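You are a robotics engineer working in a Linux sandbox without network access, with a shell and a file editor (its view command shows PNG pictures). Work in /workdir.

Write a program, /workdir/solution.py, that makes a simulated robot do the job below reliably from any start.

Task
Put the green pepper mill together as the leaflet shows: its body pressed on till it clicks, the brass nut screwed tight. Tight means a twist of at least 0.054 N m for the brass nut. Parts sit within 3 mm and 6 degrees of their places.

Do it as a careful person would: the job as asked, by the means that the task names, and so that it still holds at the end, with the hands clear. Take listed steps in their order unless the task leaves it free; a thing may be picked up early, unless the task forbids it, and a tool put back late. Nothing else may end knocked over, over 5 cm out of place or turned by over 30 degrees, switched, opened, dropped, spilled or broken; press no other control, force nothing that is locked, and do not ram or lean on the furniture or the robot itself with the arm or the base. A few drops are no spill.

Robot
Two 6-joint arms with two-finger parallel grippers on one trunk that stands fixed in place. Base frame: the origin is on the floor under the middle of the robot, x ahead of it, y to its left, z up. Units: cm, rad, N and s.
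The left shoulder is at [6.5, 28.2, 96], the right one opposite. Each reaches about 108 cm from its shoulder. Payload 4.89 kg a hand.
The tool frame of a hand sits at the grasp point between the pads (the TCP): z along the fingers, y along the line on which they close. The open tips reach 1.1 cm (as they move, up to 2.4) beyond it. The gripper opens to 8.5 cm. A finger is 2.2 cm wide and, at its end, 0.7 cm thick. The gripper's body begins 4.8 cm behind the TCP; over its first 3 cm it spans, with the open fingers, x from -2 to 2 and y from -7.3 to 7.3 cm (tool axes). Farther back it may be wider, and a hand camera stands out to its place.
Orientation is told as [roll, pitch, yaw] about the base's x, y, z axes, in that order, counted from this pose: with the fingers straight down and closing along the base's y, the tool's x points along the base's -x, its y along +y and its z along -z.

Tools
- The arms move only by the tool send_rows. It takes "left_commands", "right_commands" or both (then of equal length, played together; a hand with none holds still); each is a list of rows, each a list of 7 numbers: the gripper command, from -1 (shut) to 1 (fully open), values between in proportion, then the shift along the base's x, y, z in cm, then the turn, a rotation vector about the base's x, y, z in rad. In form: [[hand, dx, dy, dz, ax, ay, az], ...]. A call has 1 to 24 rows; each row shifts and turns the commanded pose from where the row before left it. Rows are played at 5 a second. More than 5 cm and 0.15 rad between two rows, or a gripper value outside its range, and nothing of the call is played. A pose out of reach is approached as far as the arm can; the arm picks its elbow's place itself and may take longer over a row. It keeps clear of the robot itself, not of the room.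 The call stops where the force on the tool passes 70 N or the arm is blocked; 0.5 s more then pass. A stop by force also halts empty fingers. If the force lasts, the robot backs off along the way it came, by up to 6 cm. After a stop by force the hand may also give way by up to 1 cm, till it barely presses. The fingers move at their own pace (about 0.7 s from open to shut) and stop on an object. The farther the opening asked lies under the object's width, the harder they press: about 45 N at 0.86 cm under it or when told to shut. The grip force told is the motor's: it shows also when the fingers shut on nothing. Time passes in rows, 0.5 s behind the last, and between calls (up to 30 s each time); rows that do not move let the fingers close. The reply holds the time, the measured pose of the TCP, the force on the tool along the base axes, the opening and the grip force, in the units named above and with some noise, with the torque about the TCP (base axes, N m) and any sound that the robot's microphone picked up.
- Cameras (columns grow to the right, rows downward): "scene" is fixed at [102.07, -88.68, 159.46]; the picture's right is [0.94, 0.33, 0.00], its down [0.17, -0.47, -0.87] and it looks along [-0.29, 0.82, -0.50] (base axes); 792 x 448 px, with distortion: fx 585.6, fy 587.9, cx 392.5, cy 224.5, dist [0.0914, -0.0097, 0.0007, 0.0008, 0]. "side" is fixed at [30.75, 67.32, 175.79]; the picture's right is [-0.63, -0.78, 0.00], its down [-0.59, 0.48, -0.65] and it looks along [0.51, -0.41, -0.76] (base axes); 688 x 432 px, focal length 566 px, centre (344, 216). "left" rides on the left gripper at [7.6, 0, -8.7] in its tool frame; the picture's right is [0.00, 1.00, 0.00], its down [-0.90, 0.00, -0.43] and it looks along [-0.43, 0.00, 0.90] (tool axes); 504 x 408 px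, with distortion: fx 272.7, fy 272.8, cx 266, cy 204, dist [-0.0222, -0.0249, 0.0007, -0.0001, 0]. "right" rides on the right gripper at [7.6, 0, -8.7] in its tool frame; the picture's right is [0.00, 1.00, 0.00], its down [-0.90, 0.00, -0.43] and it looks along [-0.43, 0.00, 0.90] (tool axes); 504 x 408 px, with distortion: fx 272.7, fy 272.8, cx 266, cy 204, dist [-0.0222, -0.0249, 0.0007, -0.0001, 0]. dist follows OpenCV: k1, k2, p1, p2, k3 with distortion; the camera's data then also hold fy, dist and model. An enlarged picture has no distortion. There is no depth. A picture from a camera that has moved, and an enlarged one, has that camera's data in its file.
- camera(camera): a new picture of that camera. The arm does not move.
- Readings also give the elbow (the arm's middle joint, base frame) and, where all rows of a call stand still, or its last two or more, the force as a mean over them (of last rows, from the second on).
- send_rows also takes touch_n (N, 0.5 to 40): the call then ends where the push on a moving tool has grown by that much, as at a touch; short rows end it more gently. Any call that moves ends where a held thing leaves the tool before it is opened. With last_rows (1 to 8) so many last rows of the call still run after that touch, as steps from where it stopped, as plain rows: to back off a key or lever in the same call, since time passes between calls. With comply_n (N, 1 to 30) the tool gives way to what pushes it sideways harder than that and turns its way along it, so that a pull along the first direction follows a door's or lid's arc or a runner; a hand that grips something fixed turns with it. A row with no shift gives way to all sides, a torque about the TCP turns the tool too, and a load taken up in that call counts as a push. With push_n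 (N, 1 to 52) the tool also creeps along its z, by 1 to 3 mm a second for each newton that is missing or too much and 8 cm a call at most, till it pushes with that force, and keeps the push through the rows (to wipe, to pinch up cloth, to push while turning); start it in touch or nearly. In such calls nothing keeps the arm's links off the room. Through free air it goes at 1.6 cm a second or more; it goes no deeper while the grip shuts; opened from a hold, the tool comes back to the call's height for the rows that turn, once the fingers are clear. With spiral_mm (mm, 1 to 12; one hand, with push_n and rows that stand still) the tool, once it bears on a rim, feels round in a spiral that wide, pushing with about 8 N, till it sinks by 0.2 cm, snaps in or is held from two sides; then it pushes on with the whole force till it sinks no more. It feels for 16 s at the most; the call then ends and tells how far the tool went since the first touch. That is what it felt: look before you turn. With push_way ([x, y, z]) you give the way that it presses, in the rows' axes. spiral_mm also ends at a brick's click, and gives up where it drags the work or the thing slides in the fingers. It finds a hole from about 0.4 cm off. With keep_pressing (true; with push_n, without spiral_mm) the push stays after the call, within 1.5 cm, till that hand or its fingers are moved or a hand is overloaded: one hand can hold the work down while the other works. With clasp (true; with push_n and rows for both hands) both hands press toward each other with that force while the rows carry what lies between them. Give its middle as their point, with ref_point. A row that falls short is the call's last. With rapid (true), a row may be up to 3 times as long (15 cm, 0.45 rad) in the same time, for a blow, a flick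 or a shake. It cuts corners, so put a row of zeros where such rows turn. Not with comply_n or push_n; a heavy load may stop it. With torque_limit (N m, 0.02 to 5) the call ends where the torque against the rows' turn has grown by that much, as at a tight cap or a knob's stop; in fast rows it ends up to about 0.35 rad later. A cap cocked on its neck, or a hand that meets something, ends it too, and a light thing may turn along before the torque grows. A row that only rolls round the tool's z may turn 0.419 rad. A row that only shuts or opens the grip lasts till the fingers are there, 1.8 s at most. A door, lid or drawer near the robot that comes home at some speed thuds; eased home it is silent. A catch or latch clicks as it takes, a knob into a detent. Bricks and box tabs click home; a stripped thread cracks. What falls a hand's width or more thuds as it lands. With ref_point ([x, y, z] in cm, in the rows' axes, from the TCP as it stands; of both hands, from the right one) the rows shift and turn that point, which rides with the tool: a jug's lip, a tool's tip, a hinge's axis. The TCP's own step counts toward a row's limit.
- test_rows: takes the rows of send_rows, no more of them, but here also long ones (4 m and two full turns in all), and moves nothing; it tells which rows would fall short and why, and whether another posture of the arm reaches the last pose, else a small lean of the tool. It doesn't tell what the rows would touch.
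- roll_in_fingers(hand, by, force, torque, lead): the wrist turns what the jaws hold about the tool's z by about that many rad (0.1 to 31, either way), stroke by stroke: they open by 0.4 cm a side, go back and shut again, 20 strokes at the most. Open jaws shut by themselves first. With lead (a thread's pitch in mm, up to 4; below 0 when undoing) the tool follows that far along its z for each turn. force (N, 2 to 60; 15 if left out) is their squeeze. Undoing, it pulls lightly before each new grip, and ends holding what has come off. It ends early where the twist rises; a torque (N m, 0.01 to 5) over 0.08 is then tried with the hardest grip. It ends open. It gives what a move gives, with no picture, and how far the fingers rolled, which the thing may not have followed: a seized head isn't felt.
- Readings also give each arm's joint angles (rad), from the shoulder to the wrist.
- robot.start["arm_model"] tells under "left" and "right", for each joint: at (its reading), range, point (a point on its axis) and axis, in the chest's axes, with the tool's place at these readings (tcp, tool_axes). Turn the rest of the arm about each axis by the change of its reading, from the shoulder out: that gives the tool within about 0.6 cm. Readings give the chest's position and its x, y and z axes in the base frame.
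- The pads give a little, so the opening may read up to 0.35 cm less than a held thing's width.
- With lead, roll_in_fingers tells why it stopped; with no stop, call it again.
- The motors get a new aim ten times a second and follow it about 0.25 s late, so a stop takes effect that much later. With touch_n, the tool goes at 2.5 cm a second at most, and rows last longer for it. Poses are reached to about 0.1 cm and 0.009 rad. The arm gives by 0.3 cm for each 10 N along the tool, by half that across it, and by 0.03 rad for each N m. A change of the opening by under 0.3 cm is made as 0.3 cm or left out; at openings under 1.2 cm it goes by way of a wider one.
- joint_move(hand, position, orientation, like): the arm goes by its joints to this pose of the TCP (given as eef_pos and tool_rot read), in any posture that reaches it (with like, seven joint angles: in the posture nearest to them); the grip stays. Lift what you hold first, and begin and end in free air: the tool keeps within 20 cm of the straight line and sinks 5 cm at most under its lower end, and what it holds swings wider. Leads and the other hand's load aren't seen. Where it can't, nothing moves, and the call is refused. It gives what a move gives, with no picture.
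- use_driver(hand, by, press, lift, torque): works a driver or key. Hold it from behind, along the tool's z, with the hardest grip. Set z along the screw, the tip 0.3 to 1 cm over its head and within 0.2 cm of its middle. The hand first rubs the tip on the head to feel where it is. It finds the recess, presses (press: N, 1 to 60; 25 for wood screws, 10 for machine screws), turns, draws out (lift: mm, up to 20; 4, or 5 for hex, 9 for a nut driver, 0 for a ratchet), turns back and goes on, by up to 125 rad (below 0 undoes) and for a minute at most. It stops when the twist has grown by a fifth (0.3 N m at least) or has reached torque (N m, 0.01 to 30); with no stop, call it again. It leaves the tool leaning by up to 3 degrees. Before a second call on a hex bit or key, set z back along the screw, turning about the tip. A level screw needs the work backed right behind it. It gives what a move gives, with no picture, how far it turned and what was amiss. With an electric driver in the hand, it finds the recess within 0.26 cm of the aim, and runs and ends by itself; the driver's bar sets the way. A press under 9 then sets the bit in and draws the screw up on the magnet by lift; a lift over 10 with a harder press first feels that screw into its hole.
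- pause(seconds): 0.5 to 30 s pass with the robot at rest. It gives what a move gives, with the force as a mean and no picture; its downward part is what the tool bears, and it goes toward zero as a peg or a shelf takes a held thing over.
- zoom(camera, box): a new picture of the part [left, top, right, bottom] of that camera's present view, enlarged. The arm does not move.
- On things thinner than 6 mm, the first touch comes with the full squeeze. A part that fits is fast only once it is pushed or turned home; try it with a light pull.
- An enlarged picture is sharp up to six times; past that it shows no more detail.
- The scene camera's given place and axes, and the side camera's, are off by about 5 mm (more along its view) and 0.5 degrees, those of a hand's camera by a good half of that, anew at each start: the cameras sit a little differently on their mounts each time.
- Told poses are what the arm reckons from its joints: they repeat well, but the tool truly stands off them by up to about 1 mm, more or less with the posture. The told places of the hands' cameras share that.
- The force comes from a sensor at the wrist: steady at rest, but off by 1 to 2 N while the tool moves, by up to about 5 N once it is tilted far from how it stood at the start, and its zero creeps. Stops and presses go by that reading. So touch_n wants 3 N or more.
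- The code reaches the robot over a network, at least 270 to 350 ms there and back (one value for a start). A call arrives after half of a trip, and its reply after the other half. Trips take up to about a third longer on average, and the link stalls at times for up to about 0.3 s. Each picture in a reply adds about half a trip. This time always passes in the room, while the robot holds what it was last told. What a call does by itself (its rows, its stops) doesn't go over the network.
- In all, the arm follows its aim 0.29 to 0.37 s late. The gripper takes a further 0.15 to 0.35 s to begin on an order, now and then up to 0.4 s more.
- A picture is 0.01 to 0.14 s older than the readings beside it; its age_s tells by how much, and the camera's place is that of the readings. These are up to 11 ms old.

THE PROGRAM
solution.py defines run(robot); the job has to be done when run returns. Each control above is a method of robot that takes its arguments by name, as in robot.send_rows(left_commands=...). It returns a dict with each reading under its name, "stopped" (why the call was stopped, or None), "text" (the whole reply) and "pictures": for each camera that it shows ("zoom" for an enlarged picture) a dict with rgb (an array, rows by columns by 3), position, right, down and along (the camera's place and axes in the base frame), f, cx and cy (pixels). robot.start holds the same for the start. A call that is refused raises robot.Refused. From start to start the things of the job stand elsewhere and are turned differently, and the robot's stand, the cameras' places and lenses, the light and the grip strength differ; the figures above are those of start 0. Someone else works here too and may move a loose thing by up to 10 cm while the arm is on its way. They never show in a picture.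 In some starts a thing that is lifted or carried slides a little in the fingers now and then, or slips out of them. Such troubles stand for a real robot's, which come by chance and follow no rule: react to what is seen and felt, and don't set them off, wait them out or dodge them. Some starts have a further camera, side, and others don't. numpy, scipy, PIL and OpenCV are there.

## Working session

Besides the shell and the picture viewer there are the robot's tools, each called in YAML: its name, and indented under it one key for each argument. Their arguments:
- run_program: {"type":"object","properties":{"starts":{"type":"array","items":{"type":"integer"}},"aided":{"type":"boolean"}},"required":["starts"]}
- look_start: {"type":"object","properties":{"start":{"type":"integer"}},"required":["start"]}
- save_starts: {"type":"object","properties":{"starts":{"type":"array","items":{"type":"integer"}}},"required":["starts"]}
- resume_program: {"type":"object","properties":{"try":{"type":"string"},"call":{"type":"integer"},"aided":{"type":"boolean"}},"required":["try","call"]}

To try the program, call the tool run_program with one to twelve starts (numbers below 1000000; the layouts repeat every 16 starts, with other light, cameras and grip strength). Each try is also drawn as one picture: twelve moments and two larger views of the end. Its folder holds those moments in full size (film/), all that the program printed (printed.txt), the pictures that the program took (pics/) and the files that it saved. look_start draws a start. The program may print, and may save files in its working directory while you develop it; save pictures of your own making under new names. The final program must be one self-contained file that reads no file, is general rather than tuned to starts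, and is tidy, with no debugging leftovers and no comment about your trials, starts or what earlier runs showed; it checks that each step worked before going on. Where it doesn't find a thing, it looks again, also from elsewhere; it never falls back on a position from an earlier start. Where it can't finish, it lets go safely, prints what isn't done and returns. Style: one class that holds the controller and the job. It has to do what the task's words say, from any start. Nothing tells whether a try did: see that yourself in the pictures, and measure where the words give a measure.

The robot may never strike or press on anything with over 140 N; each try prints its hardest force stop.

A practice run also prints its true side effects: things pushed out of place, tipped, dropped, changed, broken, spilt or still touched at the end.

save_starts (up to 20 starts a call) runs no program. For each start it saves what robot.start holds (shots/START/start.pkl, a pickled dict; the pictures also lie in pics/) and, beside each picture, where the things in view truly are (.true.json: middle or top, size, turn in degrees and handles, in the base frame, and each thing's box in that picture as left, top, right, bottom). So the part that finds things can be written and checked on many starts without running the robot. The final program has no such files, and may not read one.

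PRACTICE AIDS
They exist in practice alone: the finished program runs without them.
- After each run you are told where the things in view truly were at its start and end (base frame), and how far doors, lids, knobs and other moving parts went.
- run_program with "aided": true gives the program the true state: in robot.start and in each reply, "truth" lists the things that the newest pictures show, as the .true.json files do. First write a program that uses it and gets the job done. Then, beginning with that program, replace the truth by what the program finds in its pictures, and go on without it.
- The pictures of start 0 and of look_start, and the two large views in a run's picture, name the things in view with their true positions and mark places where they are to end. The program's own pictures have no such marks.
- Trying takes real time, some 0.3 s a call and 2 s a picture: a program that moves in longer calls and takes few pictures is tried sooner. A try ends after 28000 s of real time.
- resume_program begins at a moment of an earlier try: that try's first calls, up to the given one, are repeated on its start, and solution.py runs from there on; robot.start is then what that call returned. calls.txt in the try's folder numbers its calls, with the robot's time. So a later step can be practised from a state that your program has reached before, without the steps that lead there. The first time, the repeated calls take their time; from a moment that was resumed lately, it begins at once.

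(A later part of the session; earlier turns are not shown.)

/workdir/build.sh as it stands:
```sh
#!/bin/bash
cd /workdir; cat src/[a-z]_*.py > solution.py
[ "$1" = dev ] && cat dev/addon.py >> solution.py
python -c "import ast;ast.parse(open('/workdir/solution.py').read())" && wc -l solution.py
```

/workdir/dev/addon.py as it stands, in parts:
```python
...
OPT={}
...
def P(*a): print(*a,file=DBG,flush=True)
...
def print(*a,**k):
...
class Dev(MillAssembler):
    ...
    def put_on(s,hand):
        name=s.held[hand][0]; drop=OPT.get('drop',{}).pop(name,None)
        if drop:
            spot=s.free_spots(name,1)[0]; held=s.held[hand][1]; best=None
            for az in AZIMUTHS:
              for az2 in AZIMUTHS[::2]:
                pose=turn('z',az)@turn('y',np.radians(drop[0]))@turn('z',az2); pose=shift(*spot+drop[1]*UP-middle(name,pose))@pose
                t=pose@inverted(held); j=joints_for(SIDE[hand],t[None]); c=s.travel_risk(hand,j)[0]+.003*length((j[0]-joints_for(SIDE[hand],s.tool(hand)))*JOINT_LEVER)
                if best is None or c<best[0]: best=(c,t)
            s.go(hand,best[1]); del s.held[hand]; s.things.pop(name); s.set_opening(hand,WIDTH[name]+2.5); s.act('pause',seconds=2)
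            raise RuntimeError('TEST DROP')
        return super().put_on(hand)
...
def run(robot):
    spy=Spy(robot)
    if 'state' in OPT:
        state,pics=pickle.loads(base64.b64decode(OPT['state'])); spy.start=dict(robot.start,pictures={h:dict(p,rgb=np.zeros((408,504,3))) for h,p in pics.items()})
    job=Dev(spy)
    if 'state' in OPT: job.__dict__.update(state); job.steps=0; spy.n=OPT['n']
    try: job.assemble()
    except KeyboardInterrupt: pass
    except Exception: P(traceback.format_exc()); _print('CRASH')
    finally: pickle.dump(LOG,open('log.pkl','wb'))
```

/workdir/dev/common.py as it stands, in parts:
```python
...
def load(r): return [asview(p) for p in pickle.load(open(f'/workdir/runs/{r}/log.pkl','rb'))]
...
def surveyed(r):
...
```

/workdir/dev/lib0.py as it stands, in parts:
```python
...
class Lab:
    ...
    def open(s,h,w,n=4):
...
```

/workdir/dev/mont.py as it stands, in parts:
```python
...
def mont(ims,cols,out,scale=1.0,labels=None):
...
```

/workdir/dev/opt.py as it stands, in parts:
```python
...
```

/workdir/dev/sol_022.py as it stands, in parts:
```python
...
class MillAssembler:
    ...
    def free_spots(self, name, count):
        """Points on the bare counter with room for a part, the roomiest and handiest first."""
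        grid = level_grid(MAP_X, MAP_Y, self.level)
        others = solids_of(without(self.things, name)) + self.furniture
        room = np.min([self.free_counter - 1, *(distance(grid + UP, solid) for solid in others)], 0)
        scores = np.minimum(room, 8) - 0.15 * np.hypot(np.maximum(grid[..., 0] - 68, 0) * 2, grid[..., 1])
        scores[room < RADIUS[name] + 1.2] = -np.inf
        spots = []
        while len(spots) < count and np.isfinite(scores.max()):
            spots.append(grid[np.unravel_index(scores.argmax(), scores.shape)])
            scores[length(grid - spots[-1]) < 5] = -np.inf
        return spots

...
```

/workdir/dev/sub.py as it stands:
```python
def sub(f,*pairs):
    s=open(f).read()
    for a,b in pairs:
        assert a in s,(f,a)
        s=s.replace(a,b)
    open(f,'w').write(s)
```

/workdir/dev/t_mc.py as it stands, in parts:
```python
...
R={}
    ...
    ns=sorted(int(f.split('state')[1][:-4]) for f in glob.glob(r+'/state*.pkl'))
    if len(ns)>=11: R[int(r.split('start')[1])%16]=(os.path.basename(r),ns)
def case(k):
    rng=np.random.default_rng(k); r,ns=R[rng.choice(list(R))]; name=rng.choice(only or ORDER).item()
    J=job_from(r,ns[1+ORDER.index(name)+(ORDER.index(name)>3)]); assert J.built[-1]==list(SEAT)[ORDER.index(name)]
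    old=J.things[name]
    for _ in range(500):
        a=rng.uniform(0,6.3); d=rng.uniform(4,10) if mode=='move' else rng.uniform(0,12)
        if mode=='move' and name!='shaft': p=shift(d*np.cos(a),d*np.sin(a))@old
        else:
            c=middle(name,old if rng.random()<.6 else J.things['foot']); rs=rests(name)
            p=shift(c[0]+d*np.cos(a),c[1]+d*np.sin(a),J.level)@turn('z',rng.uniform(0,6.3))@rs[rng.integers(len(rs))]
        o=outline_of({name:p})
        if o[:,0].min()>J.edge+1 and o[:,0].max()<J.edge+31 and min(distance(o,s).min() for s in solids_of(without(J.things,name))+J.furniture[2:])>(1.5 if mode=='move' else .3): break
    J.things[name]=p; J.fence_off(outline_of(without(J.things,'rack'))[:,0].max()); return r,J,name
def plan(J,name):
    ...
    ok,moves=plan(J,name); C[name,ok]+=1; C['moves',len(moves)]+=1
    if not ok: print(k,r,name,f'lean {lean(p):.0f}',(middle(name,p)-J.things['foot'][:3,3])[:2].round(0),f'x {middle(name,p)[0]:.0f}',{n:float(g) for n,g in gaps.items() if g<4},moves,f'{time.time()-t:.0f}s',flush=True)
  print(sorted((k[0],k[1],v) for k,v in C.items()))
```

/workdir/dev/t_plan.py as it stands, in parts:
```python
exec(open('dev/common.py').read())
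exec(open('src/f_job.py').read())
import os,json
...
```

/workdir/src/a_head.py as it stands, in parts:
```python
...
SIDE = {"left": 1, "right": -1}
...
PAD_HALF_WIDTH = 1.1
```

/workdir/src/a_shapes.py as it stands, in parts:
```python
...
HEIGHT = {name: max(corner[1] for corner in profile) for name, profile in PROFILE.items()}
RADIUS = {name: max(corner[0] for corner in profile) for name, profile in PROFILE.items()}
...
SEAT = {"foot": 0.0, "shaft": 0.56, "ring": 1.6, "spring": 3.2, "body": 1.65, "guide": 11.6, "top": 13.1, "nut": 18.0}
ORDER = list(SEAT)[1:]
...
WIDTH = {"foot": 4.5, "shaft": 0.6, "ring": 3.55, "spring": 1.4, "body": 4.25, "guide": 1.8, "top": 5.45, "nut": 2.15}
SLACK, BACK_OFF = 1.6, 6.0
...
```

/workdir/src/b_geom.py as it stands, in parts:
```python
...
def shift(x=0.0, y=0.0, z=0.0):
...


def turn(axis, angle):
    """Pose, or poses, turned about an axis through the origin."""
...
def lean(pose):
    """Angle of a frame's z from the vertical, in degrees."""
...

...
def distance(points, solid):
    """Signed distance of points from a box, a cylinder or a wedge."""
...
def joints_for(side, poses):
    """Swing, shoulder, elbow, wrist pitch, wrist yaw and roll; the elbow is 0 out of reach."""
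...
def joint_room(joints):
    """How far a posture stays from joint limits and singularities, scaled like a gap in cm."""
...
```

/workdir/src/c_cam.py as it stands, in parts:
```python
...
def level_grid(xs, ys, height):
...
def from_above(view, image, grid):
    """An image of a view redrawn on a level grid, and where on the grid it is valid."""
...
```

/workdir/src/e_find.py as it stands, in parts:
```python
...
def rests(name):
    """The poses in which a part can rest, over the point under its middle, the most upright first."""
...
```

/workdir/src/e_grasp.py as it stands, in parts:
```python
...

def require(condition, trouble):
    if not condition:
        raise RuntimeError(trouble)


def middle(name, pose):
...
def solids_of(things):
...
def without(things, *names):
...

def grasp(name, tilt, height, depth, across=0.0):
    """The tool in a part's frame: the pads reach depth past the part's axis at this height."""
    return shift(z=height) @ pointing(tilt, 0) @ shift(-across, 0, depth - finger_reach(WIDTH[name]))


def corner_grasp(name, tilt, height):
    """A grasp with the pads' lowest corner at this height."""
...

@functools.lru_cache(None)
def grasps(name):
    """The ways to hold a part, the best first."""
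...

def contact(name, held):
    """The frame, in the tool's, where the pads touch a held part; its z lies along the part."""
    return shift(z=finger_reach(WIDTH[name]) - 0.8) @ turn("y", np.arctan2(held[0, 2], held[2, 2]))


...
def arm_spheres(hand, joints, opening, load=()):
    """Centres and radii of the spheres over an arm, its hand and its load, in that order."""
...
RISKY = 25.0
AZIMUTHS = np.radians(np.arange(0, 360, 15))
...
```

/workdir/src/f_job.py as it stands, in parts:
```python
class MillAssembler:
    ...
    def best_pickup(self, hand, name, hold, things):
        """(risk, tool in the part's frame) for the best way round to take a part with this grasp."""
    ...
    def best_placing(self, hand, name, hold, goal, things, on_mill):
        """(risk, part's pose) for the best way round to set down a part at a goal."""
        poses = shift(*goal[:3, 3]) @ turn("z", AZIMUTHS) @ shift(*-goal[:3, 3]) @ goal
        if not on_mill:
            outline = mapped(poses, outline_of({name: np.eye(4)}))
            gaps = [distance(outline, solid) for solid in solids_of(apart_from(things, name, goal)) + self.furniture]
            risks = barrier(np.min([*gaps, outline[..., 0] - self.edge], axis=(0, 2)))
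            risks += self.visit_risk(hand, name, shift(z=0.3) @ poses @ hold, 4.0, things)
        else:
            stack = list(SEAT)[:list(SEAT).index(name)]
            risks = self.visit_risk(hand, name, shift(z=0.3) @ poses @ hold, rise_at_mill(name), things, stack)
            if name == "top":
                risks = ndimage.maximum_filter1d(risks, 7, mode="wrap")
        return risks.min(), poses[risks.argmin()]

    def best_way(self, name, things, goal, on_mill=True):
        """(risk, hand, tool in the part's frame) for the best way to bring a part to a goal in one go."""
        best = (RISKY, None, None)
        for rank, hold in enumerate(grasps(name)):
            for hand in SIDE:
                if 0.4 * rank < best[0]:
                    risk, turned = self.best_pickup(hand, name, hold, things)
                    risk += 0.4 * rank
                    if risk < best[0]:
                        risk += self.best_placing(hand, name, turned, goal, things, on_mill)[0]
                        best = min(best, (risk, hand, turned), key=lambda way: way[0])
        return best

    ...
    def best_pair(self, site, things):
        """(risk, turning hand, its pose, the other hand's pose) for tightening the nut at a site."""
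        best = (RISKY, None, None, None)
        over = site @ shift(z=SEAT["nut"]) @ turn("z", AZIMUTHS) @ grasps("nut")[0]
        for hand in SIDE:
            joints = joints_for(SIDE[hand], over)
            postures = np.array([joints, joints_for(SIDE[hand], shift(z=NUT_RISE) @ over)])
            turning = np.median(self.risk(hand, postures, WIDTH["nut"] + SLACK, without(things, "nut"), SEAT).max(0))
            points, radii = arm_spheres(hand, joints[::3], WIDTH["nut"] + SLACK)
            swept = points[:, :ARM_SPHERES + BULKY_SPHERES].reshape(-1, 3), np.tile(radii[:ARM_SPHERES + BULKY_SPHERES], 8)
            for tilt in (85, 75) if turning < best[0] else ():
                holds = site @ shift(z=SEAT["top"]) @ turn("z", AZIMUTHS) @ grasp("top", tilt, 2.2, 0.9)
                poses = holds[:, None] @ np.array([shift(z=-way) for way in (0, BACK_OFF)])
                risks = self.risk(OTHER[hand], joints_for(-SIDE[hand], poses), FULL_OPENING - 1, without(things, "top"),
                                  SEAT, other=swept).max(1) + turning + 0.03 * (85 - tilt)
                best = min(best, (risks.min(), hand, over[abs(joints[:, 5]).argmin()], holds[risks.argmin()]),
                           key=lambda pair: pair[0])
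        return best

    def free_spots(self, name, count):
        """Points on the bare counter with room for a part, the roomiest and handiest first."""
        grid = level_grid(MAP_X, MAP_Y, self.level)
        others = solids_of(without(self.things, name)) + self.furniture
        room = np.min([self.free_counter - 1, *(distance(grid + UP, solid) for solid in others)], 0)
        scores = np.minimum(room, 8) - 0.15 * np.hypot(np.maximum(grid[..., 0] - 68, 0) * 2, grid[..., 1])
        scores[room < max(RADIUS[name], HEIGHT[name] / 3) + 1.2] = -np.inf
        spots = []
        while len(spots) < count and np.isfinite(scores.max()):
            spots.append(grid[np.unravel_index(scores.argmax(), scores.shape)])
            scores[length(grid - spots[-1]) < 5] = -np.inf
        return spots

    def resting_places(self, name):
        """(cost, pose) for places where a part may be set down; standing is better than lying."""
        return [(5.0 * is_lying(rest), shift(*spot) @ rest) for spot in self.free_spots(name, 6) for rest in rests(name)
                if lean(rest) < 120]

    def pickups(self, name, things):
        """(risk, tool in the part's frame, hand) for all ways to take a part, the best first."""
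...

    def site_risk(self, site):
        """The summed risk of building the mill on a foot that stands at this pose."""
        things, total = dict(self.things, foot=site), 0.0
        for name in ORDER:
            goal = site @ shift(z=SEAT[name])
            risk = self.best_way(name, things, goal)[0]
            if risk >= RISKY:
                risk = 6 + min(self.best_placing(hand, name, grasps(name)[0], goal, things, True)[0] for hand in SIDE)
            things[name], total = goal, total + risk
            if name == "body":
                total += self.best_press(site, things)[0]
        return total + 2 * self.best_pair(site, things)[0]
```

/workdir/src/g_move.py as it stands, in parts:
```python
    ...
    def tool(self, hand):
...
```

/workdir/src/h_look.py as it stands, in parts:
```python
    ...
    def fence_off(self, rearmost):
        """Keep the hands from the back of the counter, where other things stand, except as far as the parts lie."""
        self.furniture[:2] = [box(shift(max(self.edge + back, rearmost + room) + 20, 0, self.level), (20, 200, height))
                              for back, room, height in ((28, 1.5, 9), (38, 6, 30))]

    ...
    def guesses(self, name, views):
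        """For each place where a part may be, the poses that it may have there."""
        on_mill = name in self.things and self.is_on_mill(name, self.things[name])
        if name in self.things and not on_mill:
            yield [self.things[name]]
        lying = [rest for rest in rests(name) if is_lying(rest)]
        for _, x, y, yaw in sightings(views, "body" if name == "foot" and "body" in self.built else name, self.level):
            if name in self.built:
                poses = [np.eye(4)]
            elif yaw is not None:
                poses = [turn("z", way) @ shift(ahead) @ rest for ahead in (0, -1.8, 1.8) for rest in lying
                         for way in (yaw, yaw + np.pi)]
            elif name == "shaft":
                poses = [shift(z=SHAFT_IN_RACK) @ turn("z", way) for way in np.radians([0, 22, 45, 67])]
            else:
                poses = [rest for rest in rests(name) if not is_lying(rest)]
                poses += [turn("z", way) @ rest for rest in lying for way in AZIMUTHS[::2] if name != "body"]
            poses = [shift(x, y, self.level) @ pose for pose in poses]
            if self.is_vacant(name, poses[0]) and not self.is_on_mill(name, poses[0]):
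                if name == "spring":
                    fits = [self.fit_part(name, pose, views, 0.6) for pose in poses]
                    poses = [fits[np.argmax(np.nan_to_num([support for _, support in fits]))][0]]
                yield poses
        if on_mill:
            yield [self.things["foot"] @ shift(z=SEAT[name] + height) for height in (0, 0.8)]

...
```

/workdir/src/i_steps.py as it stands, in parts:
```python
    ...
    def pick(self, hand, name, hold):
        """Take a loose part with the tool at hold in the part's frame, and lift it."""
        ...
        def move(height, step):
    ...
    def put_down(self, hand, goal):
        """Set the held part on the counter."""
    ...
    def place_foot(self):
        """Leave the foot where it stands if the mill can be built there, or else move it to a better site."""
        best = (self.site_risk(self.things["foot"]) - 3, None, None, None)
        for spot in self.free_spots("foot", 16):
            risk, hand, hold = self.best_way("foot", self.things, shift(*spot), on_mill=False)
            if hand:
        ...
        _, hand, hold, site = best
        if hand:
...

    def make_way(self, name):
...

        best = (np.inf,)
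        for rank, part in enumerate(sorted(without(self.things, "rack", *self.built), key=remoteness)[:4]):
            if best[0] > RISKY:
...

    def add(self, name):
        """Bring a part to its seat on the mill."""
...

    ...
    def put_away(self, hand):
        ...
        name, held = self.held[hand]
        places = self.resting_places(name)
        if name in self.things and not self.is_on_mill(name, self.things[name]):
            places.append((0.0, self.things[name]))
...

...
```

```bash
cd /workdir; python - <<'EOF'
s=open('dev/t_mc.py').read()
s=s.replace("if len(ns)>=11: R[int(r.split('start')[1])%16]=(os.path.basename(r),ns)","if len(ns)>=10: R[int(r.split('start')[1])%16]=(os.path.basename(r),{len(pickle.load(open(f'{r}/state{n}.pkl','rb'))['built']):n for n in ns})")
s=s.replace("ns[1+ORDER.index(name)+(ORDER.index(name)>3)]","ns[1+ORDER.index(name)]")
open('dev/t_mc.py','w').write(s)
EOF
export OMP_NUM_THREADS=1; (timeout 550 python dev/t_mc.py 0 300 move ring spring body guide top nut > /tmp/m1.txt 2>&1 &  timeout 550 python dev/t_mc.py 1000 120 drop > /tmp/m2.txt 2>&1; wait); cat /tmp/m1.txt; echo; cat /tmp/m2.txt
```

```text
22 032_start14 body lean 91 [22. 20.] x 94 {'leaf': 3.3} [] 7s
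78 032_start45 body lean 91 [17. 23.] x 86 {} [] 8s
79 031_start34 nut lean 0 [21. 35.] x 89 {} [] 0s
177 032_start45 body lean 91 [15. 24.] x 84 {} ['body', 'body', 'body'] 11s
186 026_start0 guide lean 0 [3. 6.] x 77 {'foot': 1.8} [] 4s
195 027_start5 ring lean 0 [ 6. -3.] x 81 {'foot': 2.2} [] 11s
197 032_start4 nut lean 0 [6. 1.] x 81 {'foot': 2.3} [] 0s
200 026_start0 guide lean 0 [6. 9.] x 79 {'leaf': 2.6} [] 4s
221 032_start38 body lean 91 [10. 10.] x 82 {} [] 9s
258 031_start42 body lean 0 [22. 23.] x 85 {'leaf': 2.3} [] 9s
263 030_start15 body lean 91 [4. 7.] x 81 {'foot': 1.6} [] 8s
[('body', False, 6), ('body', True, 41), ('guide', False, 2), ('guide', True, 56), ('moves', 0, 287), ('moves', 1, 12), ('moves', 3, 1), ('nut', False, 2), ('nut', True, 61), ('ring', False, 1), ('ring', True, 40), ('spring', True, 36), ('top', True, 55)]

1003 027_start5 ring lean 90 [-0.  6.] x 75 {'foot': 1.9} [] 7s
1004 032_start45 shaft lean 93 [ 6. -7.] x 75 {'foot': 0.8, 'ring': 3.0} ['shaft', 'shaft', 'shaft'] 7s
1005 032_start39 shaft lean 93 [1. 4.] x 79 {'rack': 1.0, 'foot': 0.9, 'ring': 2.0} [] 4s
1007 026_start0 shaft lean 93 [ 18. -12.] x 92 {'rack': 0.5} [] 2s
1008 032_start38 ring lean 180 [ -3. -14.] x 68 {} [] 3s
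1009 032_start45 shaft lean 93 [23. 10.] x 92 {'rack': 2.1} [] 6s
1010 032_start45 shaft lean 93 [12. -9.] x 81 {'rack': 2.4} ['shaft', 'shaft', 'shaft'] 7s
1011 027_start5 ring lean 90 [-4. -9.] x 71 {'rack': 1.6} ['ring', 'ring', 'ring'] 11s
1013 031_start35 top lean 163 [-5. 34.] x 76 {'leaf': 1.2} ['top', 'top', 'top'] 9s
1017 031_start41 nut lean 128 [-3.  4.] x 63 {'foot': 0.5} [] 0s
1018 032_start4 guide lean 180 [-0. 13.] x 74 {'nut': 2.8} [] 4s
1019 032_start38 ring lean 180 [ -3. -13.] x 69 {} [] 3s
1022 030_start15 shaft lean 93 [  2. -18.] x 79 {'rack': 1.3} [] 2s
1025 032_start45 top lean 133 [2. 6.] x 70 {'foot': 0.6} ['top', 'top', 'top'] 7s
1026 032_start43 ring lean 180 [-1. -8.] x 71 {'foot': 3.2} [] 3s
1027 032_start43 shaft lean 93 [ 8. -6.] x 80 {'rack': 1.9, 'ring': 3.1, 'spring': 2.6} [] 5s
1028 032_start43 top lean 178 [9. 6.] x 81 {} [] 2s
1030 032_start38 ring lean 180 [ -3. -13.] x 69 {} [] 3s
1032 032_start39 nut lean 180 [-5. -1.] x 73 {'foot': 1.0} [] 0s
1033 032_start43 top lean 163 [0. 7.] x 73 {'foot': 1.0} [] 2s
1036 032_start39 spring lean 90 [-5.  8.] x 73 {'rack': 0.4} [] 9s
1039 031_start42 nut lean 180 [-4. -7.] x 60 {'foot': 3.8} [] 0s
1040 027_start5 top lean 133 [ 2. -8.] x 77 {'rack': 1.5, 'foot': 2.2} [] 3s
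1041 032_start4 nut lean 128 [ 6. -6.] x 80 {'rack': 0.8} [] 0s
1044 027_start5 shaft lean 93 [-5. -6.] x 70 {'foot': 2.1, 'guide': 0.9, 'ring': 0.6} [] 2s
1045 032_start45 top lean 133 [2. 8.] x 71 {'foot': 2.2} ['top', 'top', 'top'] 7s
1046 026_start0 shaft lean 93 [ 16. -31.] x 90 {'rack': 3.6, 'spring': 2.5} ['shaft', 'top', 'shaft'] 12s
1048 032_start45 top lean 133 [11. 15.] x 80 {} ['top', 'top', 'top'] 7s
1050 032_start38 body lean 180 [ 9. 12.] x 81 {} [] 3s
1051 031_start34 top lean 163 [ 7. 28.] x 75 {} ['top', 'top', 'top'] 7s
1053 027_start5 top lean 102 [-6. -6.] x 69 {'rack': 3.7, 'foot': 3.3} ['top', 'top', 'top'] 8s
1054 027_start5 shaft lean 93 [-6.  9.] x 69 {'body': 0.9, 'top': 0.7, 'spring': 1.0} ['body'] 5s
1055 032_start40 top lean 178 [ 0. 17.] x 72 {'leaf': 0.4} [] 3s
1056 030_start12 nut lean 180 [  7. -11.] x 81 {} [] 1s
1058 031_start41 shaft lean 93 [10. -6.] x 76 {'rack': 0.6, 'foot': 0.4} ['shaft', 'shaft', 'shaft'] 8s
1060 031_start34 nut lean 180 [ 6. -1.] x 73 {'foot': 1.6} [] 0s
1062 030_start15 guide lean 90 [-11.   2.] x 66 {} [] 3s
1063 032_start39 nut lean 180 [-14.  -4.] x 64 {} [] 1s
1064 032_start14 ring lean 180 [-0. -6.] x 72 {'foot': 0.7} [] 3s
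1065 032_start4 nut lean 128 [ 3. 10.] x 77 {} [] 0s
1066 031_start41 spring lean 90 [ 7. 13.] x 72 {'rack': 2.0} ['spring', 'spring', 'spring'] 11s
1068 031_start34 top lean 178 [ 7. 24.] x 74 {} [] 3s
1070 031_start35 ring lean 90 [7. 7.] x 87 {} [] 7s
1071 032_start45 ring lean 90 [ 1. -6.] x 70 {'foot': 1.9} ['ring', 'ring', 'ring'] 8s
1074 031_start42 nut lean 89 [10. 12.] x 73 {} ['nut', 'nut', 'nut'] 4s
1075 032_start4 top lean 178 [-0. -9.] x 74 {'rack': 1.9, 'foot': 3.6} [] 2s
1077 032_start45 nut lean 128 [ 5. -3.] x 73 {'foot': 1.3} [] 0s
1078 032_start4 nut lean 128 [-0.  8.] x 74 {} ['nut', 'nut', 'nut'] 3s
1079 031_start34 nut lean 180 [ 1. -5.] x 69 {'foot': 1.1} [] 0s
1080 032_start43 nut lean 89 [ 19. -22.] x 92 {} ['nut', 'nut', 'nut'] 4s
1084 031_start33 top lean 133 [ 9. 14.] x 80 {} [] 3s
1086 032_start45 top lean 178 [6. 8.] x 74 {'foot': 3.8} [] 2s
1087 032_start40 body lean 180 [ 7. 14.] x 79 {} [] 7s
1089 031_start35 shaft lean 93 [8. 3.] x 89 {} [] 6s
1090 027_start5 guide lean 180 [-3. -5.] x 72 {'foot': 1.2} [] 3s
1091 032_start43 shaft lean 93 [18. -4.] x 91 {'rack': 1.2} [] 5s
1092 031_start41 shaft lean 93 [ 2. 13.] x 68 {'rack': 2.9, 'foot': 1.2, 'guide': 0.8, 'spring': 3.4} ['guide', 'shaft', 'shaft'] 10s
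1093 030_start15 top lean 178 [-6.  1.] x 71 {'foot': 0.8} [] 2s
1094 032_start45 top lean 80 [3. 6.] x 72 {'foot': 1.2} [] 3s
1096 031_start42 nut lean 89 [19.  7.] x 83 {'rack': 1.8} [] 0s
1097 031_start34 body lean 180 [-1. 16.] x 67 {} [] 3s
1099 031_start33 shaft lean 93 [-1.  4.] x 70 {'foot': 0.4} [] 6s
1101 031_start33 nut lean 128 [9. 4.] x 80 {} [] 0s
1103 032_start39 ring lean 180 [-8.  2.] x 70 {'foot': 3.4} [] 3s
1104 032_start4 shaft lean 93 [ 11. -18.] x 85 {'rack': 1.2} [] 5s
1106 027_start5 top lean 163 [-16.   4.] x 59 {} ['top', 'top', 'top'] 8s
1107 032_start14 top lean 163 [10. 11.] x 82 {'nut': 0.6} [] 2s
1111 030_start15 nut lean 128 [-7. -9.] x 71 {'rack': 3.2} ['nut', 'nut', 'nut'] 4s
1112 031_start33 guide lean 90 [ -3. -10.] x 68 {'rack': 1.3} [] 3s
1114 031_start35 ring lean 90 [ 2. -6.] x 83 {'foot': 2.0} ['ring', 'ring', 'ring'] 8s
1115 026_start0 ring lean 180 [11.  4.] x 85 {} [] 2s
1117 032_start14 guide lean 138 [2. 7.] x 74 {'foot': 2.5} [] 2s
1118 032_start4 spring lean 90 [ 9. 11.] x 84 {'body': 3.2} ['spring', 'spring', 'spring'] 7s
1119 030_start15 top lean 178 [-8.  5.] x 69 {} [] 2s
[('body', False, 3), ('body', True, 13), ('guide', False, 5), ('guide', True, 6), ('moves', 0, 86), ('moves', 1, 10), ('moves', 2, 2), ('moves', 3, 22), ('nut', False, 16), ('nut', True, 5), ('ring', False, 12), ('ring', True, 5), ('shaft', False, 16), ('spring', False, 3), ('spring', True, 15), ('top', False, 19), ('top', True, 2)]
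```

```bash
cd /workdir
for f in $(grep -l "slipped out" runs/*/dbg.txt); do awk -v f=$(basename $(dirname $f)) '/ pick /{p=$3; prev=""} /left the tool/{row=$6} /slipped out/{w=$3; print f, w, "row", row, "after:", last; want=w} want!="" && $2=="identify" && $3==want {print "     ->", $4, $(NF-1), $NF; want=""} !/stopped|Trouble/{last=$1" "$2}' $f; done; echo; for f in runs/0[23]*/dbg.txt; do echo -n "$(basename $(dirname $f) | sed 's/_start/:/')=$(grep -c 'slipped out' $f)/$(grep -c "isn't where" $f) "; done
```

```text
022_start4 foot row 3 after: hold #23
     -> True lean 0/0
022_start4 foot row 3 after: hold #40
     -> True lean 0/0
026_start4 foot row 17 after: hold #33
     -> True lean 0/0
027_start4 foot row 7 after: heard :
     -> True lean 0/0
029_start4 top row 3 after: track top
     -> True lean 0/0
029_start4 spring row 20 after: opening 1.41
     -> True lean 90/90
030_start14 top row 3 after: track top
     -> True lean 0/0
032_start39 guide row 3 after: track guide
     -> True lean 0/0

021:0=0/0 021:1=0/0 021:2=0/0 021:3=0/0 021:4=0/0 021:5=0/0 021:6=0/0 021:7=0/0 022:0=0/1 022:1=0/1 022:2=0/1 022:3=0/2 022:4=2/1 022:5=0/0 026:0=0/0 026:1=0/0 026:2=0/0 026:3=0/0 026:4=1/0 026:5=0/1 027:1=0/0 027:4=1/0 027:5=0/0 027:6=0/0 027:7=0/0 027:8=0/0 028:4=0/0 029:4=2/4 030:10=0/2 030:11=0/0 030:12=0/0 030:13=0/4 030:14=1/0 030:15=0/0 030:9=0/0 031:33=0/1 031:34=0/0 031:35=0/0 031:36=0/0 031:41=0/0 031:42=0/0 031:45=0/0 031:46=0/1 032:14=0/0 032:37=0/1 032:38=0/1 032:39=1/1 032:4=0/1 032:40=0/1 032:43=0/0 032:45=0/1 
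```

```bash
cd /workdir; cat > /tmp/t.py <<'EOF'
import sys; sys.argv=['',0,0,'move','ring','spring','body','guide','top','nut']
exec(open('/workdir/dev/t_mc.py').read())
def why(J,hand,name,tool):
    out={}
    poses=np.array([tool,tool@shift(z=-3),tool@shift(z=-6),shift(z=4)@tool]); j=joints_for(SIDE[hand],poses)
    out['joint']=joint_room(j).min(); pts,rad=arm_spheres(hand,j,WIDTH[name]+SLACK)
    out['counter']=4*(distance(pts,J.counter[0])-rad).min()
    for n,s in zip(('low','high','leaf'),J.furniture): out[n]=(distance(pts,s)-rad).min()
    for n,p in without(J.things,name).items(): out[n]=min((distance(pts,s)-rad).min() for s in solids_of({n:p}))
    return out
for k in (22,78,79,177,186,195,197,200,221,258,263):
    r,J,name=case(k); p=J.things[name]; res=[]
    if name=='body': G=[((t,h,d),grasp(name,t,h,d)) for t in (30,40,50,60,72,90,108,120,130,140) for h in (5.0,6.3,7.6) for d in (1.0,1.65)]
    else: G=[((t,),corner_grasp(name,t,{'nut':.35,'guide':1.63,'ring':.45}[name])) for t in (-50,-40,-30,-20,-10,0,10,20,30,40,50,58,65)]
    for tag,g in G:
        for hand in SIDE:
            tools=p@turn('z',AZIMUTHS)@g
            poses=np.stack([tools,tools@shift(z=-3),tools@shift(z=-6),shift(z=4)@tools],1); j=joints_for(SIDE[hand],poses)
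            pts,rad=arm_spheres(hand,j,WIDTH[name]+SLACK)
            gaps=[joint_room(j).min(1),4*(distance(pts,J.counter[0])-rad).min((1,2))]+[(distance(pts,s)-rad).min((1,2)) for s in J.furniture+solids_of(without(J.things,name))]
            m=np.min(gaps,0); res.append((m.max(),tag,hand,tools[m.argmax()]))
    res.sort(key=lambda x:-x[0]); m,tag,hand,tool=res[0]
    print(k,name,f'lean {lean(p):.0f}',middle(name,p)[:2].round(0),'pickups',len(J.pickups(name,J.things)),'| best',round(m,1),tag,hand,{n:round(float(g),1) for n,g in why(J,hand,name,tool).items() if g<max(m,0)+.6},[(round(float(a),1),b) for a,b,_,_ in res[1:4]])
EOF
OMP_NUM_THREADS=1 python /tmp/t.py
```

```text
22 body lean 91 [94. 16.] pickups 0 | best 0.5 (90, 5.0, 1.0) left {'counter': 0.9, 'low': 0.8, 'leaf': 0.5} [(-0.5, (108, 7.6, 1.0)), (-0.6, (108, 6.3, 1.0)), (-0.7, (108, 5.0, 1.0))]
78 body lean 91 [86. 11.] pickups 0 | best 2.5 (108, 6.3, 1.0) left {'low': 2.6, 'leaf': 2.5} [(2.4, (108, 5.0, 1.0)), (1.7, (108, 7.6, 1.0)), (1.5, (120, 7.6, 1.0))]
79 nut lean 0 [89. 24.] pickups 0 | best 0.4 (-50,) left {'joint': 0.8, 'low': 0.7, 'leaf': 0.4} [(0.4, (50,)), (0.2, (40,)), (0.2, (-40,))]
177 body lean 91 [84. 11.] pickups 2 | best 2.6 (108, 6.3, 1.0) left {'low': 2.8, 'leaf': 2.6} [(2.5, (90, 5.0, 1.0)), (2.0, (108, 7.6, 1.0)), (1.9, (90, 5.0, 1.65))]
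186 guide lean 0 [77. 18.] pickups 0 | best 0.7 (58,) right {'joint': 1.0, 'counter': 0.7, 'leaf': 0.8, 'body': 0.7, 'foot': 1.2} [(0.7, (58,)), (0.6, (-50,)), (0.6, (50,))]
195 ring lean 0 [ 81. -12.] pickups 0 | best 0.3 (0,) right {'low': 0.8, 'shaft': 0.3} [(-0.3, (10,)), (-0.3, (-40,)), (-0.3, (40,))]
197 nut lean 0 [81. -2.] pickups 0 | best 0.3 (30,) left {'joint': 0.3, 'body': 0.4, 'foot': 0.3} [(0.3, (-40,)), (0.3, (40,)), (0.3, (20,))]
200 guide lean 0 [79. 21.] pickups 0 | best 0.6 (10,) left {'leaf': 0.6, 'body': 0.8} [(0.6, (-10,)), (0.3, (-20,)), (0.3, (20,))]
221 body lean 91 [82. 11.] pickups 0 | best 0.3 (90, 6.3, 1.0) left {'low': 0.3, 'shaft': 0.7, 'top': 0.7} [(0.3, (90, 7.6, 1.0)), (0.1, (72, 5.0, 1.0)), (-0.3, (90, 6.3, 1.0))]
258 body lean 0 [85. 19.] pickups 0 | best 0.8 (40, 7.6, 1.0) right {'low': 0.9, 'leaf': 1.0, 'shaft': 0.8} [(0.6, (40, 7.6, 1.0)), (0.6, (40, 7.6, 1.65)), (0.5, (30, 7.6, 1.0))]
263 body lean 91 [81. -2.] pickups 0 | best 1.2 (90, 7.6, 1.0) right {'joint': 1.4, 'shaft': 1.7, 'foot': 1.2, 'ring': 1.5} [(0.9, (60, 7.6, 1.0)), (0.9, (50, 7.6, 1.0)), (0.7, (72, 7.6, 1.0))]
```

```bash
cd /workdir; python - <<'EOF'
import json,glob,collections,numpy as np
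D=collections.defaultdict(list)
for s in range(16):
    T={}
    for f in glob.glob(f'shots/{s}/pics/*.true.json'):
        j=json.load(open(f)); j=j['things'] if isinstance(j,dict) else j
        for t in j: T[t['name']]=t
    if 'dish cloth' not in T or 'salt mill' not in T: continue
    e=T['salt mill']['centre'][0]-40.5
    for n,t in T.items():
        if 'centre' in t and 'size' in t and not n.startswith(('mill','green','shaft','grind','brass')): D[n].append([t['centre'][0]-e,t['centre'][1]-T['salt mill']['centre'][1]+39,t['centre'][2]-90,*t['size'],t.get('yaw',t.get('turn',0))])
for n,v in D.items():
    v=np.array(v,float); print(n,len(v),v.mean(0).round(1),'sd',v.std(0)[[0,1,6]].round(1))
EOF
```

```text
leaflet 1 [ 14.1  43.8  13.3  42.   19.3  26.5 -87. ] sd [0. 0. 0.]
salt mill 1 [ 40.5  39.    6.3   5.7   5.7  12.6 -90. ] sd [0. 0. 0.]
frying pan 1 [  43.5   11.     4.3   45.6   28.     8.6 -102. ] sd [0. 0. 0.]
```

```bash
cd /workdir; python - <<'EOF'
exec(open('/workdir/dev/common.py').read())
ims=[];lab=[]
for r in ('031_start33','031_start34','031_start35','031_start36','032_start37','032_start38','032_start39','032_start40'):
    L,V=surveyed(r); S=pickle.load(open(sorted(glob.glob(f'runs/{r}/state*.pkl'))[0],'rb')); e=S['edge']
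    g=level_grid(np.arange(e+10,e+50,.2),np.arange(-36,36,.2),94.5); tot=[]
    for v in V:
        im,ok=from_above(v,v['rgb'].astype(np.float32),g); tot.append(np.where(ok[...,None],im,np.nan))
    im=np.nan_to_num(np.nanmedian(tot,0)); im=(255*(im/255)**.7).astype(np.uint8).copy()
    for b in (28,38): im[int((b-10)/.2),::2]=(255,0,0)
    ims.append(im[::-1,::-1].copy()); lab.append(r[-2:])
mont(ims,4,'pics/a.png',.9,lab)
EOF
```

```text
(no output)
```

View /workdir/pics/a.png

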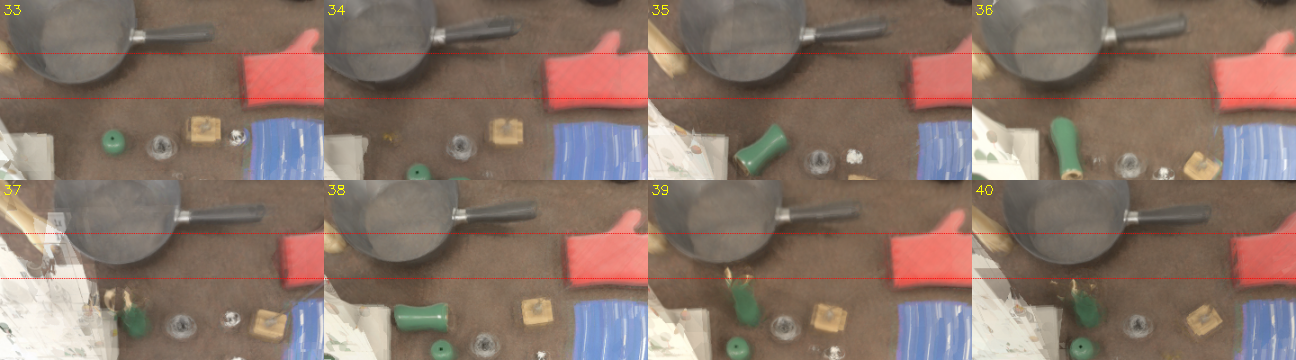

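```bash
cd /workdir; cat > /tmp/e.py <<'EOF'
import sys; sys.path.insert(0,'/workdir/dev')
from sub import sub
def between(f,a,b,new):
    s=open(f).read(); i=s.index(a); j=s.index(b,i); open(f,'w').write(s[:i]+new+s[j:])
between('src/e_grasp.py','@functools.lru_cache(None)\ndef grasps','def contact(','''def shallow_grasp(name, tilt, height, beyond):
    """A grasp for a lying part: the pads' tips cross its axis at this height, and reach only so far beyond it."""
    return grasp(name, tilt, height, 0, beyond / np.cos(np.radians(tilt)) - PAD_HALF_WIDTH)


@functools.lru_cache(None)
def grasps(name):
    """The ways to hold a part for putting it on, the best first."""
    if name == "shaft":
        return [*(grasp(name, tilt, 7.0, 1.25) for tilt in (40, 50, 62)),
                *(shallow_grasp(name, tilt, 6.5, 0.6) for tilt in (50, 62))]
    if name == "body":
        return [*(grasp(name, tilt, 6.3, 1.65) for tilt in (50, 60, 72)),
                *(grasp(name, tilt, 7.6, 1.4) for tilt in (42, 60, 80))]
    if name == "spring":
        return [*(corner_grasp(name, tilt, 0.7) for tilt in (42, 50)), shallow_grasp(name, 50, 1.3, 0.5)]
    if name == "top":
        return [grasp(name, tilt, 2.5, 1.6) for tilt in TILTS]
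    height = {"foot": 1.72, "ring": 1.0, "guide": 1.63, "nut": 0.35}[name]
    return [corner_grasp(name, tilt, height) for tilt in ((42, 50) if name == "ring" else TILTS)]


@functools.lru_cache(None)
def all_grasps(name):
    """Those, and further ways that only serve to move a part or to turn it over."""
    if name in ("foot", "guide"):
        return grasps(name)
    if name == "shaft":
        return grasps(name) + [grasp(name, 90, height, 0.55) for height in (4.5, 7.0)]
    if name == "body":
        return grasps(name) + [grasp(name, tilt, height, 1.2) for tilt in (72, 90, 108, 120) for height in (5.2, 7.4)]
    more = [grasp(name, 90, HEIGHT[name] / 2, min(RADIUS[name] - 0.2, 1.3))]
    more += [grasp(name, tilt, 2.2, 1.2) if name == "top" else corner_grasp(name, tilt, 0.4) for tilt in TILTS]
    more += [shallow_grasp(name, 45, 0.8, 0.9)] if name == "nut" else []
    over = shift(z=HEIGHT[name]) @ turn("y", np.pi)
    return grasps(name) + more + [over @ hold for hold in more[1:]]


''')
sub('src/e_grasp.py',('def require(condition, trouble):','''def first(items):
    return items[0]


def require(condition, trouble):'''),
('def grasp(name, tilt, height, depth, across=0.0):','''TILTS = (0, 20, 40, -20, 10, 30, 52, -40)


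def grasp(name, tilt, height, depth, across=0.0):'''))
for f in ('src/f_job.py','src/i_steps.py'):
    s=open(f).read().replace('key=lambda way: way[0]','key=first').replace('key=lambda pair: pair[0]','key=first'); open(f,'w').write(s)
sub('src/f_job.py',('poses = shift(*goal[:3, 3]) @ turn("z", AZIMUTHS) @ shift(*-goal[:3, 3]) @ goal','poses = goal @ turn("z", AZIMUTHS)'),
('def free_spots(self, name, count):','def free_spots(self, name, things, count):'),
('others = solids_of(without(self.things, name)) + self.furniture','others = solids_of(without(things, name)) + self.furniture'),
('max(RADIUS[name], HEIGHT[name] / 3) + 1.2','RADIUS[name] + 1.2'))
between('src/f_job.py','    def resting_places','    def site_risk','''    def resting_places(self, name, things, lying):
        """Poses for a part on free spots: standing, or else lying in various directions."""
        poses = [rest for rest in rests(name) if abs(lean(rest) - 90 * lying) < 12][:1]
        return [shift(*spot) @ turn("z", yaw) @ pose for spot in self.free_spots(name, things, 6) for pose in poses
                for yaw in (AZIMUTHS[::3] if lying else [0.0])]

    def moves(self, name, things, lying):
        """(risk, hand, tool in the part's frame, goal) for the free places that a part can be moved to, the safest first."""
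        pickups = [(*self.best_pickup(hand, name, hold, things), hand) for hold in all_grasps(name) for hand in SIDE]
        moves = []
        for goal in self.resting_places(name, things, lying):
            best = (RISKY, None, None, goal)
            for risk, hold, hand in sorted(pickups, key=first):
                if risk + 2 < best[0]:
                    placing = self.best_placing(hand, name, hold, goal, things, False)[0]
                    best = min(best, (risk + placing, hand, hold, goal), key=first)
            moves.append(best)
        return sorted((move for move in moves if move[1]), key=first)

    def onward_risk(self, name, things, standing_first):
        """The risk of bringing a part to its seat, in one go or after standing it up elsewhere."""
        if not standing_first:
            return self.best_way(name, things, things["foot"] @ shift(z=SEAT[name]))[0]
        return min((risk / 2 + self.onward_risk(name, {**things, name: goal}, False)
                    for risk, _, _, goal in self.moves(name, things, False)[:3]), default=RISKY)

''')
between('src/i_steps.py','        best = (np.inf,)\n','    def add(','''        neighbours = sorted(without(self.things, "rack", name, *self.built), key=remoteness)[:3]
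        choices = [(name, False), (name, True), *((part, False) for part in neighbours)]
        moves = functools.lru_cache(lambda part, lying: self.moves(part, self.things, lying))
        best = (np.inf,)
        for rank, (twice, (part, lying)) in enumerate(itertools.product((False, True), choices)):
            for risk, hand, hold, goal in moves(part, lying) if best[0] > RISKY else ():
                if risk + rank + 6 < best[0]:
                    onward = self.onward_risk(name, {**self.things, part: goal}, twice)
                    if onward < RISKY:
                        best = min(best, (risk + rank + onward, part, hand, hold, goal), key=first)
        require(best[1:], f"no hand can get at the {name}")
        _, part, hand, hold, goal = best
        self.pick(hand, part, hold)
        self.put_down(hand, goal)

''')
sub('src/i_steps.py',('self.free_spots("foot", 16)','self.free_spots("foot", self.things, 16)'),
('        places = self.resting_places(name)\n','        places = [(5.0 * lying, goal) for lying in (False, True) for goal in self.resting_places(name, self.things, lying)]\n'))
sub('src/h_look.py',('((28, 1.5, 9), (38, 6, 30))','((30, 1.5, 6.5), (38, 6, 30))'),
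('''                poses += [turn("z", way) @ rest for rest in lying for way in AZIMUTHS[::2] if name != "body"]''',
'''                ways = AZIMUTHS[7:18:2] if name == "spring" else AZIMUTHS[::2]
                poses += [turn("z", way) @ rest for rest in lying for way in ways if name != "body"]'''))
sub('dev/addon.py',('s.free_spots(name,1)','s.free_spots(name,s.things,1)'))
sub('dev/t_mc.py',("rs=rests(name)","rs=[q for q in rests(name) if round(lean(q)) in (0,80,89,90,91,93,178,180) and (name not in('guide','body','foot') or lean(q)<(100 if name=='body' else 10))]"),
("    if not ok: print(","    if not ok or time.time()-t>40: print(ok,"),
("        if mode=='move' and name!='shaft'","        if mode=='move' and name!='shaft'"),
("    J.things[name]=p;","    if name=='spring' and p[0,2]>0.1: p=p@shift(z=2.4)@turn('y',np.pi)\n    J.things[name]=p;"))
EOF
python /tmp/e.py; ./build.sh dev; export OMP_NUM_THREADS=1; (timeout 560 python dev/t_mc.py 0 300 move ring spring body guide top nut > /tmp/m1.txt 2>&1 &  timeout 560 python dev/t_mc.py 1000 50 drop shaft spring body > /tmp/m2.txt 2>&1; wait); cat /tmp/m1.txt; echo; cat /tmp/m2.txt
```

```text
1885 solution.py
False 22 032_start14 body lean 91 [22. 20.] x 94 {'leaf': 3.3} [] 5s
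False 79 031_start34 nut lean 0 [21. 35.] x 89 {} [] 1s
False 195 027_start5 ring lean 0 [ 6. -3.] x 81 {'foot': 2.2} [] 5s
False 197 032_start4 nut lean 0 [6. 1.] x 81 {'foot': 2.3} [] 1s
[('body', False, 1), ('body', True, 46), ('guide', True, 58), ('moves', 0, 292), ('moves', 1, 8), ('nut', False, 2), ('nut', True, 61), ('ring', False, 1), ('ring', True, 40), ('spring', True, 36), ('top', True, 55)]

False 1003 027_start5 shaft lean 93 [ -4. -23.] x 71 {'rack': 0.9, 'nut': 0.9} [] 4s
False 1005 032_start39 shaft lean 93 [1. 4.] x 79 {'rack': 1.0, 'foot': 0.9, 'ring': 2.0} [] 4s
False 1008 032_start38 shaft lean 93 [3. 4.] x 75 {'top': 1.4, 'foot': 1.3, 'spring': 2.4} [] 4s
False 1009 032_start45 shaft lean 93 [23. 10.] x 92 {'rack': 2.1} [] 4s
False 1016 030_start12 shaft lean 93 [10. -2.] x 84 {'rack': 0.4, 'ring': 3.2, 'nut': 2.7} [] 4s
False 1023 027_start5 spring lean 90 [-13.   8.] x 61 {'top': 1.4} [] 6s
False 1024 031_start42 shaft lean 93 [10.  3.] x 74 {'rack': 1.2, 'nut': 0.5} [] 4s
False 1026 032_start43 shaft lean 93 [ 14. -19.] x 87 {'nut': 0.8} [] 4s
False 1027 032_start43 shaft lean 93 [ 8. -6.] x 80 {'rack': 1.9, 'ring': 3.1, 'spring': 2.6} [] 4s
False 1030 032_start38 shaft lean 93 [4. 5.] x 76 {'rack': 3.8, 'body': 0.7, 'top': 1.5, 'foot': 1.8} [] 3s
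False 1035 031_start33 shaft lean 93 [ 3. -3.] x 74 {'rack': 1.7, 'foot': 0.8, 'guide': 3.0, 'spring': 1.9} [] 4s
False 1038 032_start40 shaft lean 93 [  2. -24.] x 74 {'rack': 0.3} [] 4s
[('body', True, 14), ('moves', 0, 42), ('moves', 1, 8), ('shaft', False, 11), ('shaft', True, 13), ('spring', False, 1), ('spring', True, 11)]
```

```bash
cd /workdir; cat > /tmp/e.py <<'EOF'
import sys; sys.path.insert(0,'/workdir/dev')
from sub import sub
sub('src/e_grasp.py',('[grasp(name, 90, height, 0.55) for height in (4.5, 7.0)]','[grasp(name, 90, height, 0.9 - 0.052 * height) for height in (4.5, 7, 10, 12.5)]'))
sub('dev/addon.py',("    job=Dev(spy)\n","    job=Dev(spy)\n    if 'drops' in OPT: OPT['drop']=OPT['drops'][int(robot.start['pictures']['left']['rgb'].sum())%len(OPT['drops'])]; P('DROPS',OPT['drop'])\n"))
EOF
python /tmp/e.py
python dev/opt.py "dict(drops=[{'shaft':(75,4),'spring':(80,3),'nut':(85,3)},{'spring':(70,3),'body':(70,7),'top':(80,4.5)},{'ring':(85,3.5),'guide':(25,5),'nut':(170,3)}])"
```

```text
1886 solution.py
```

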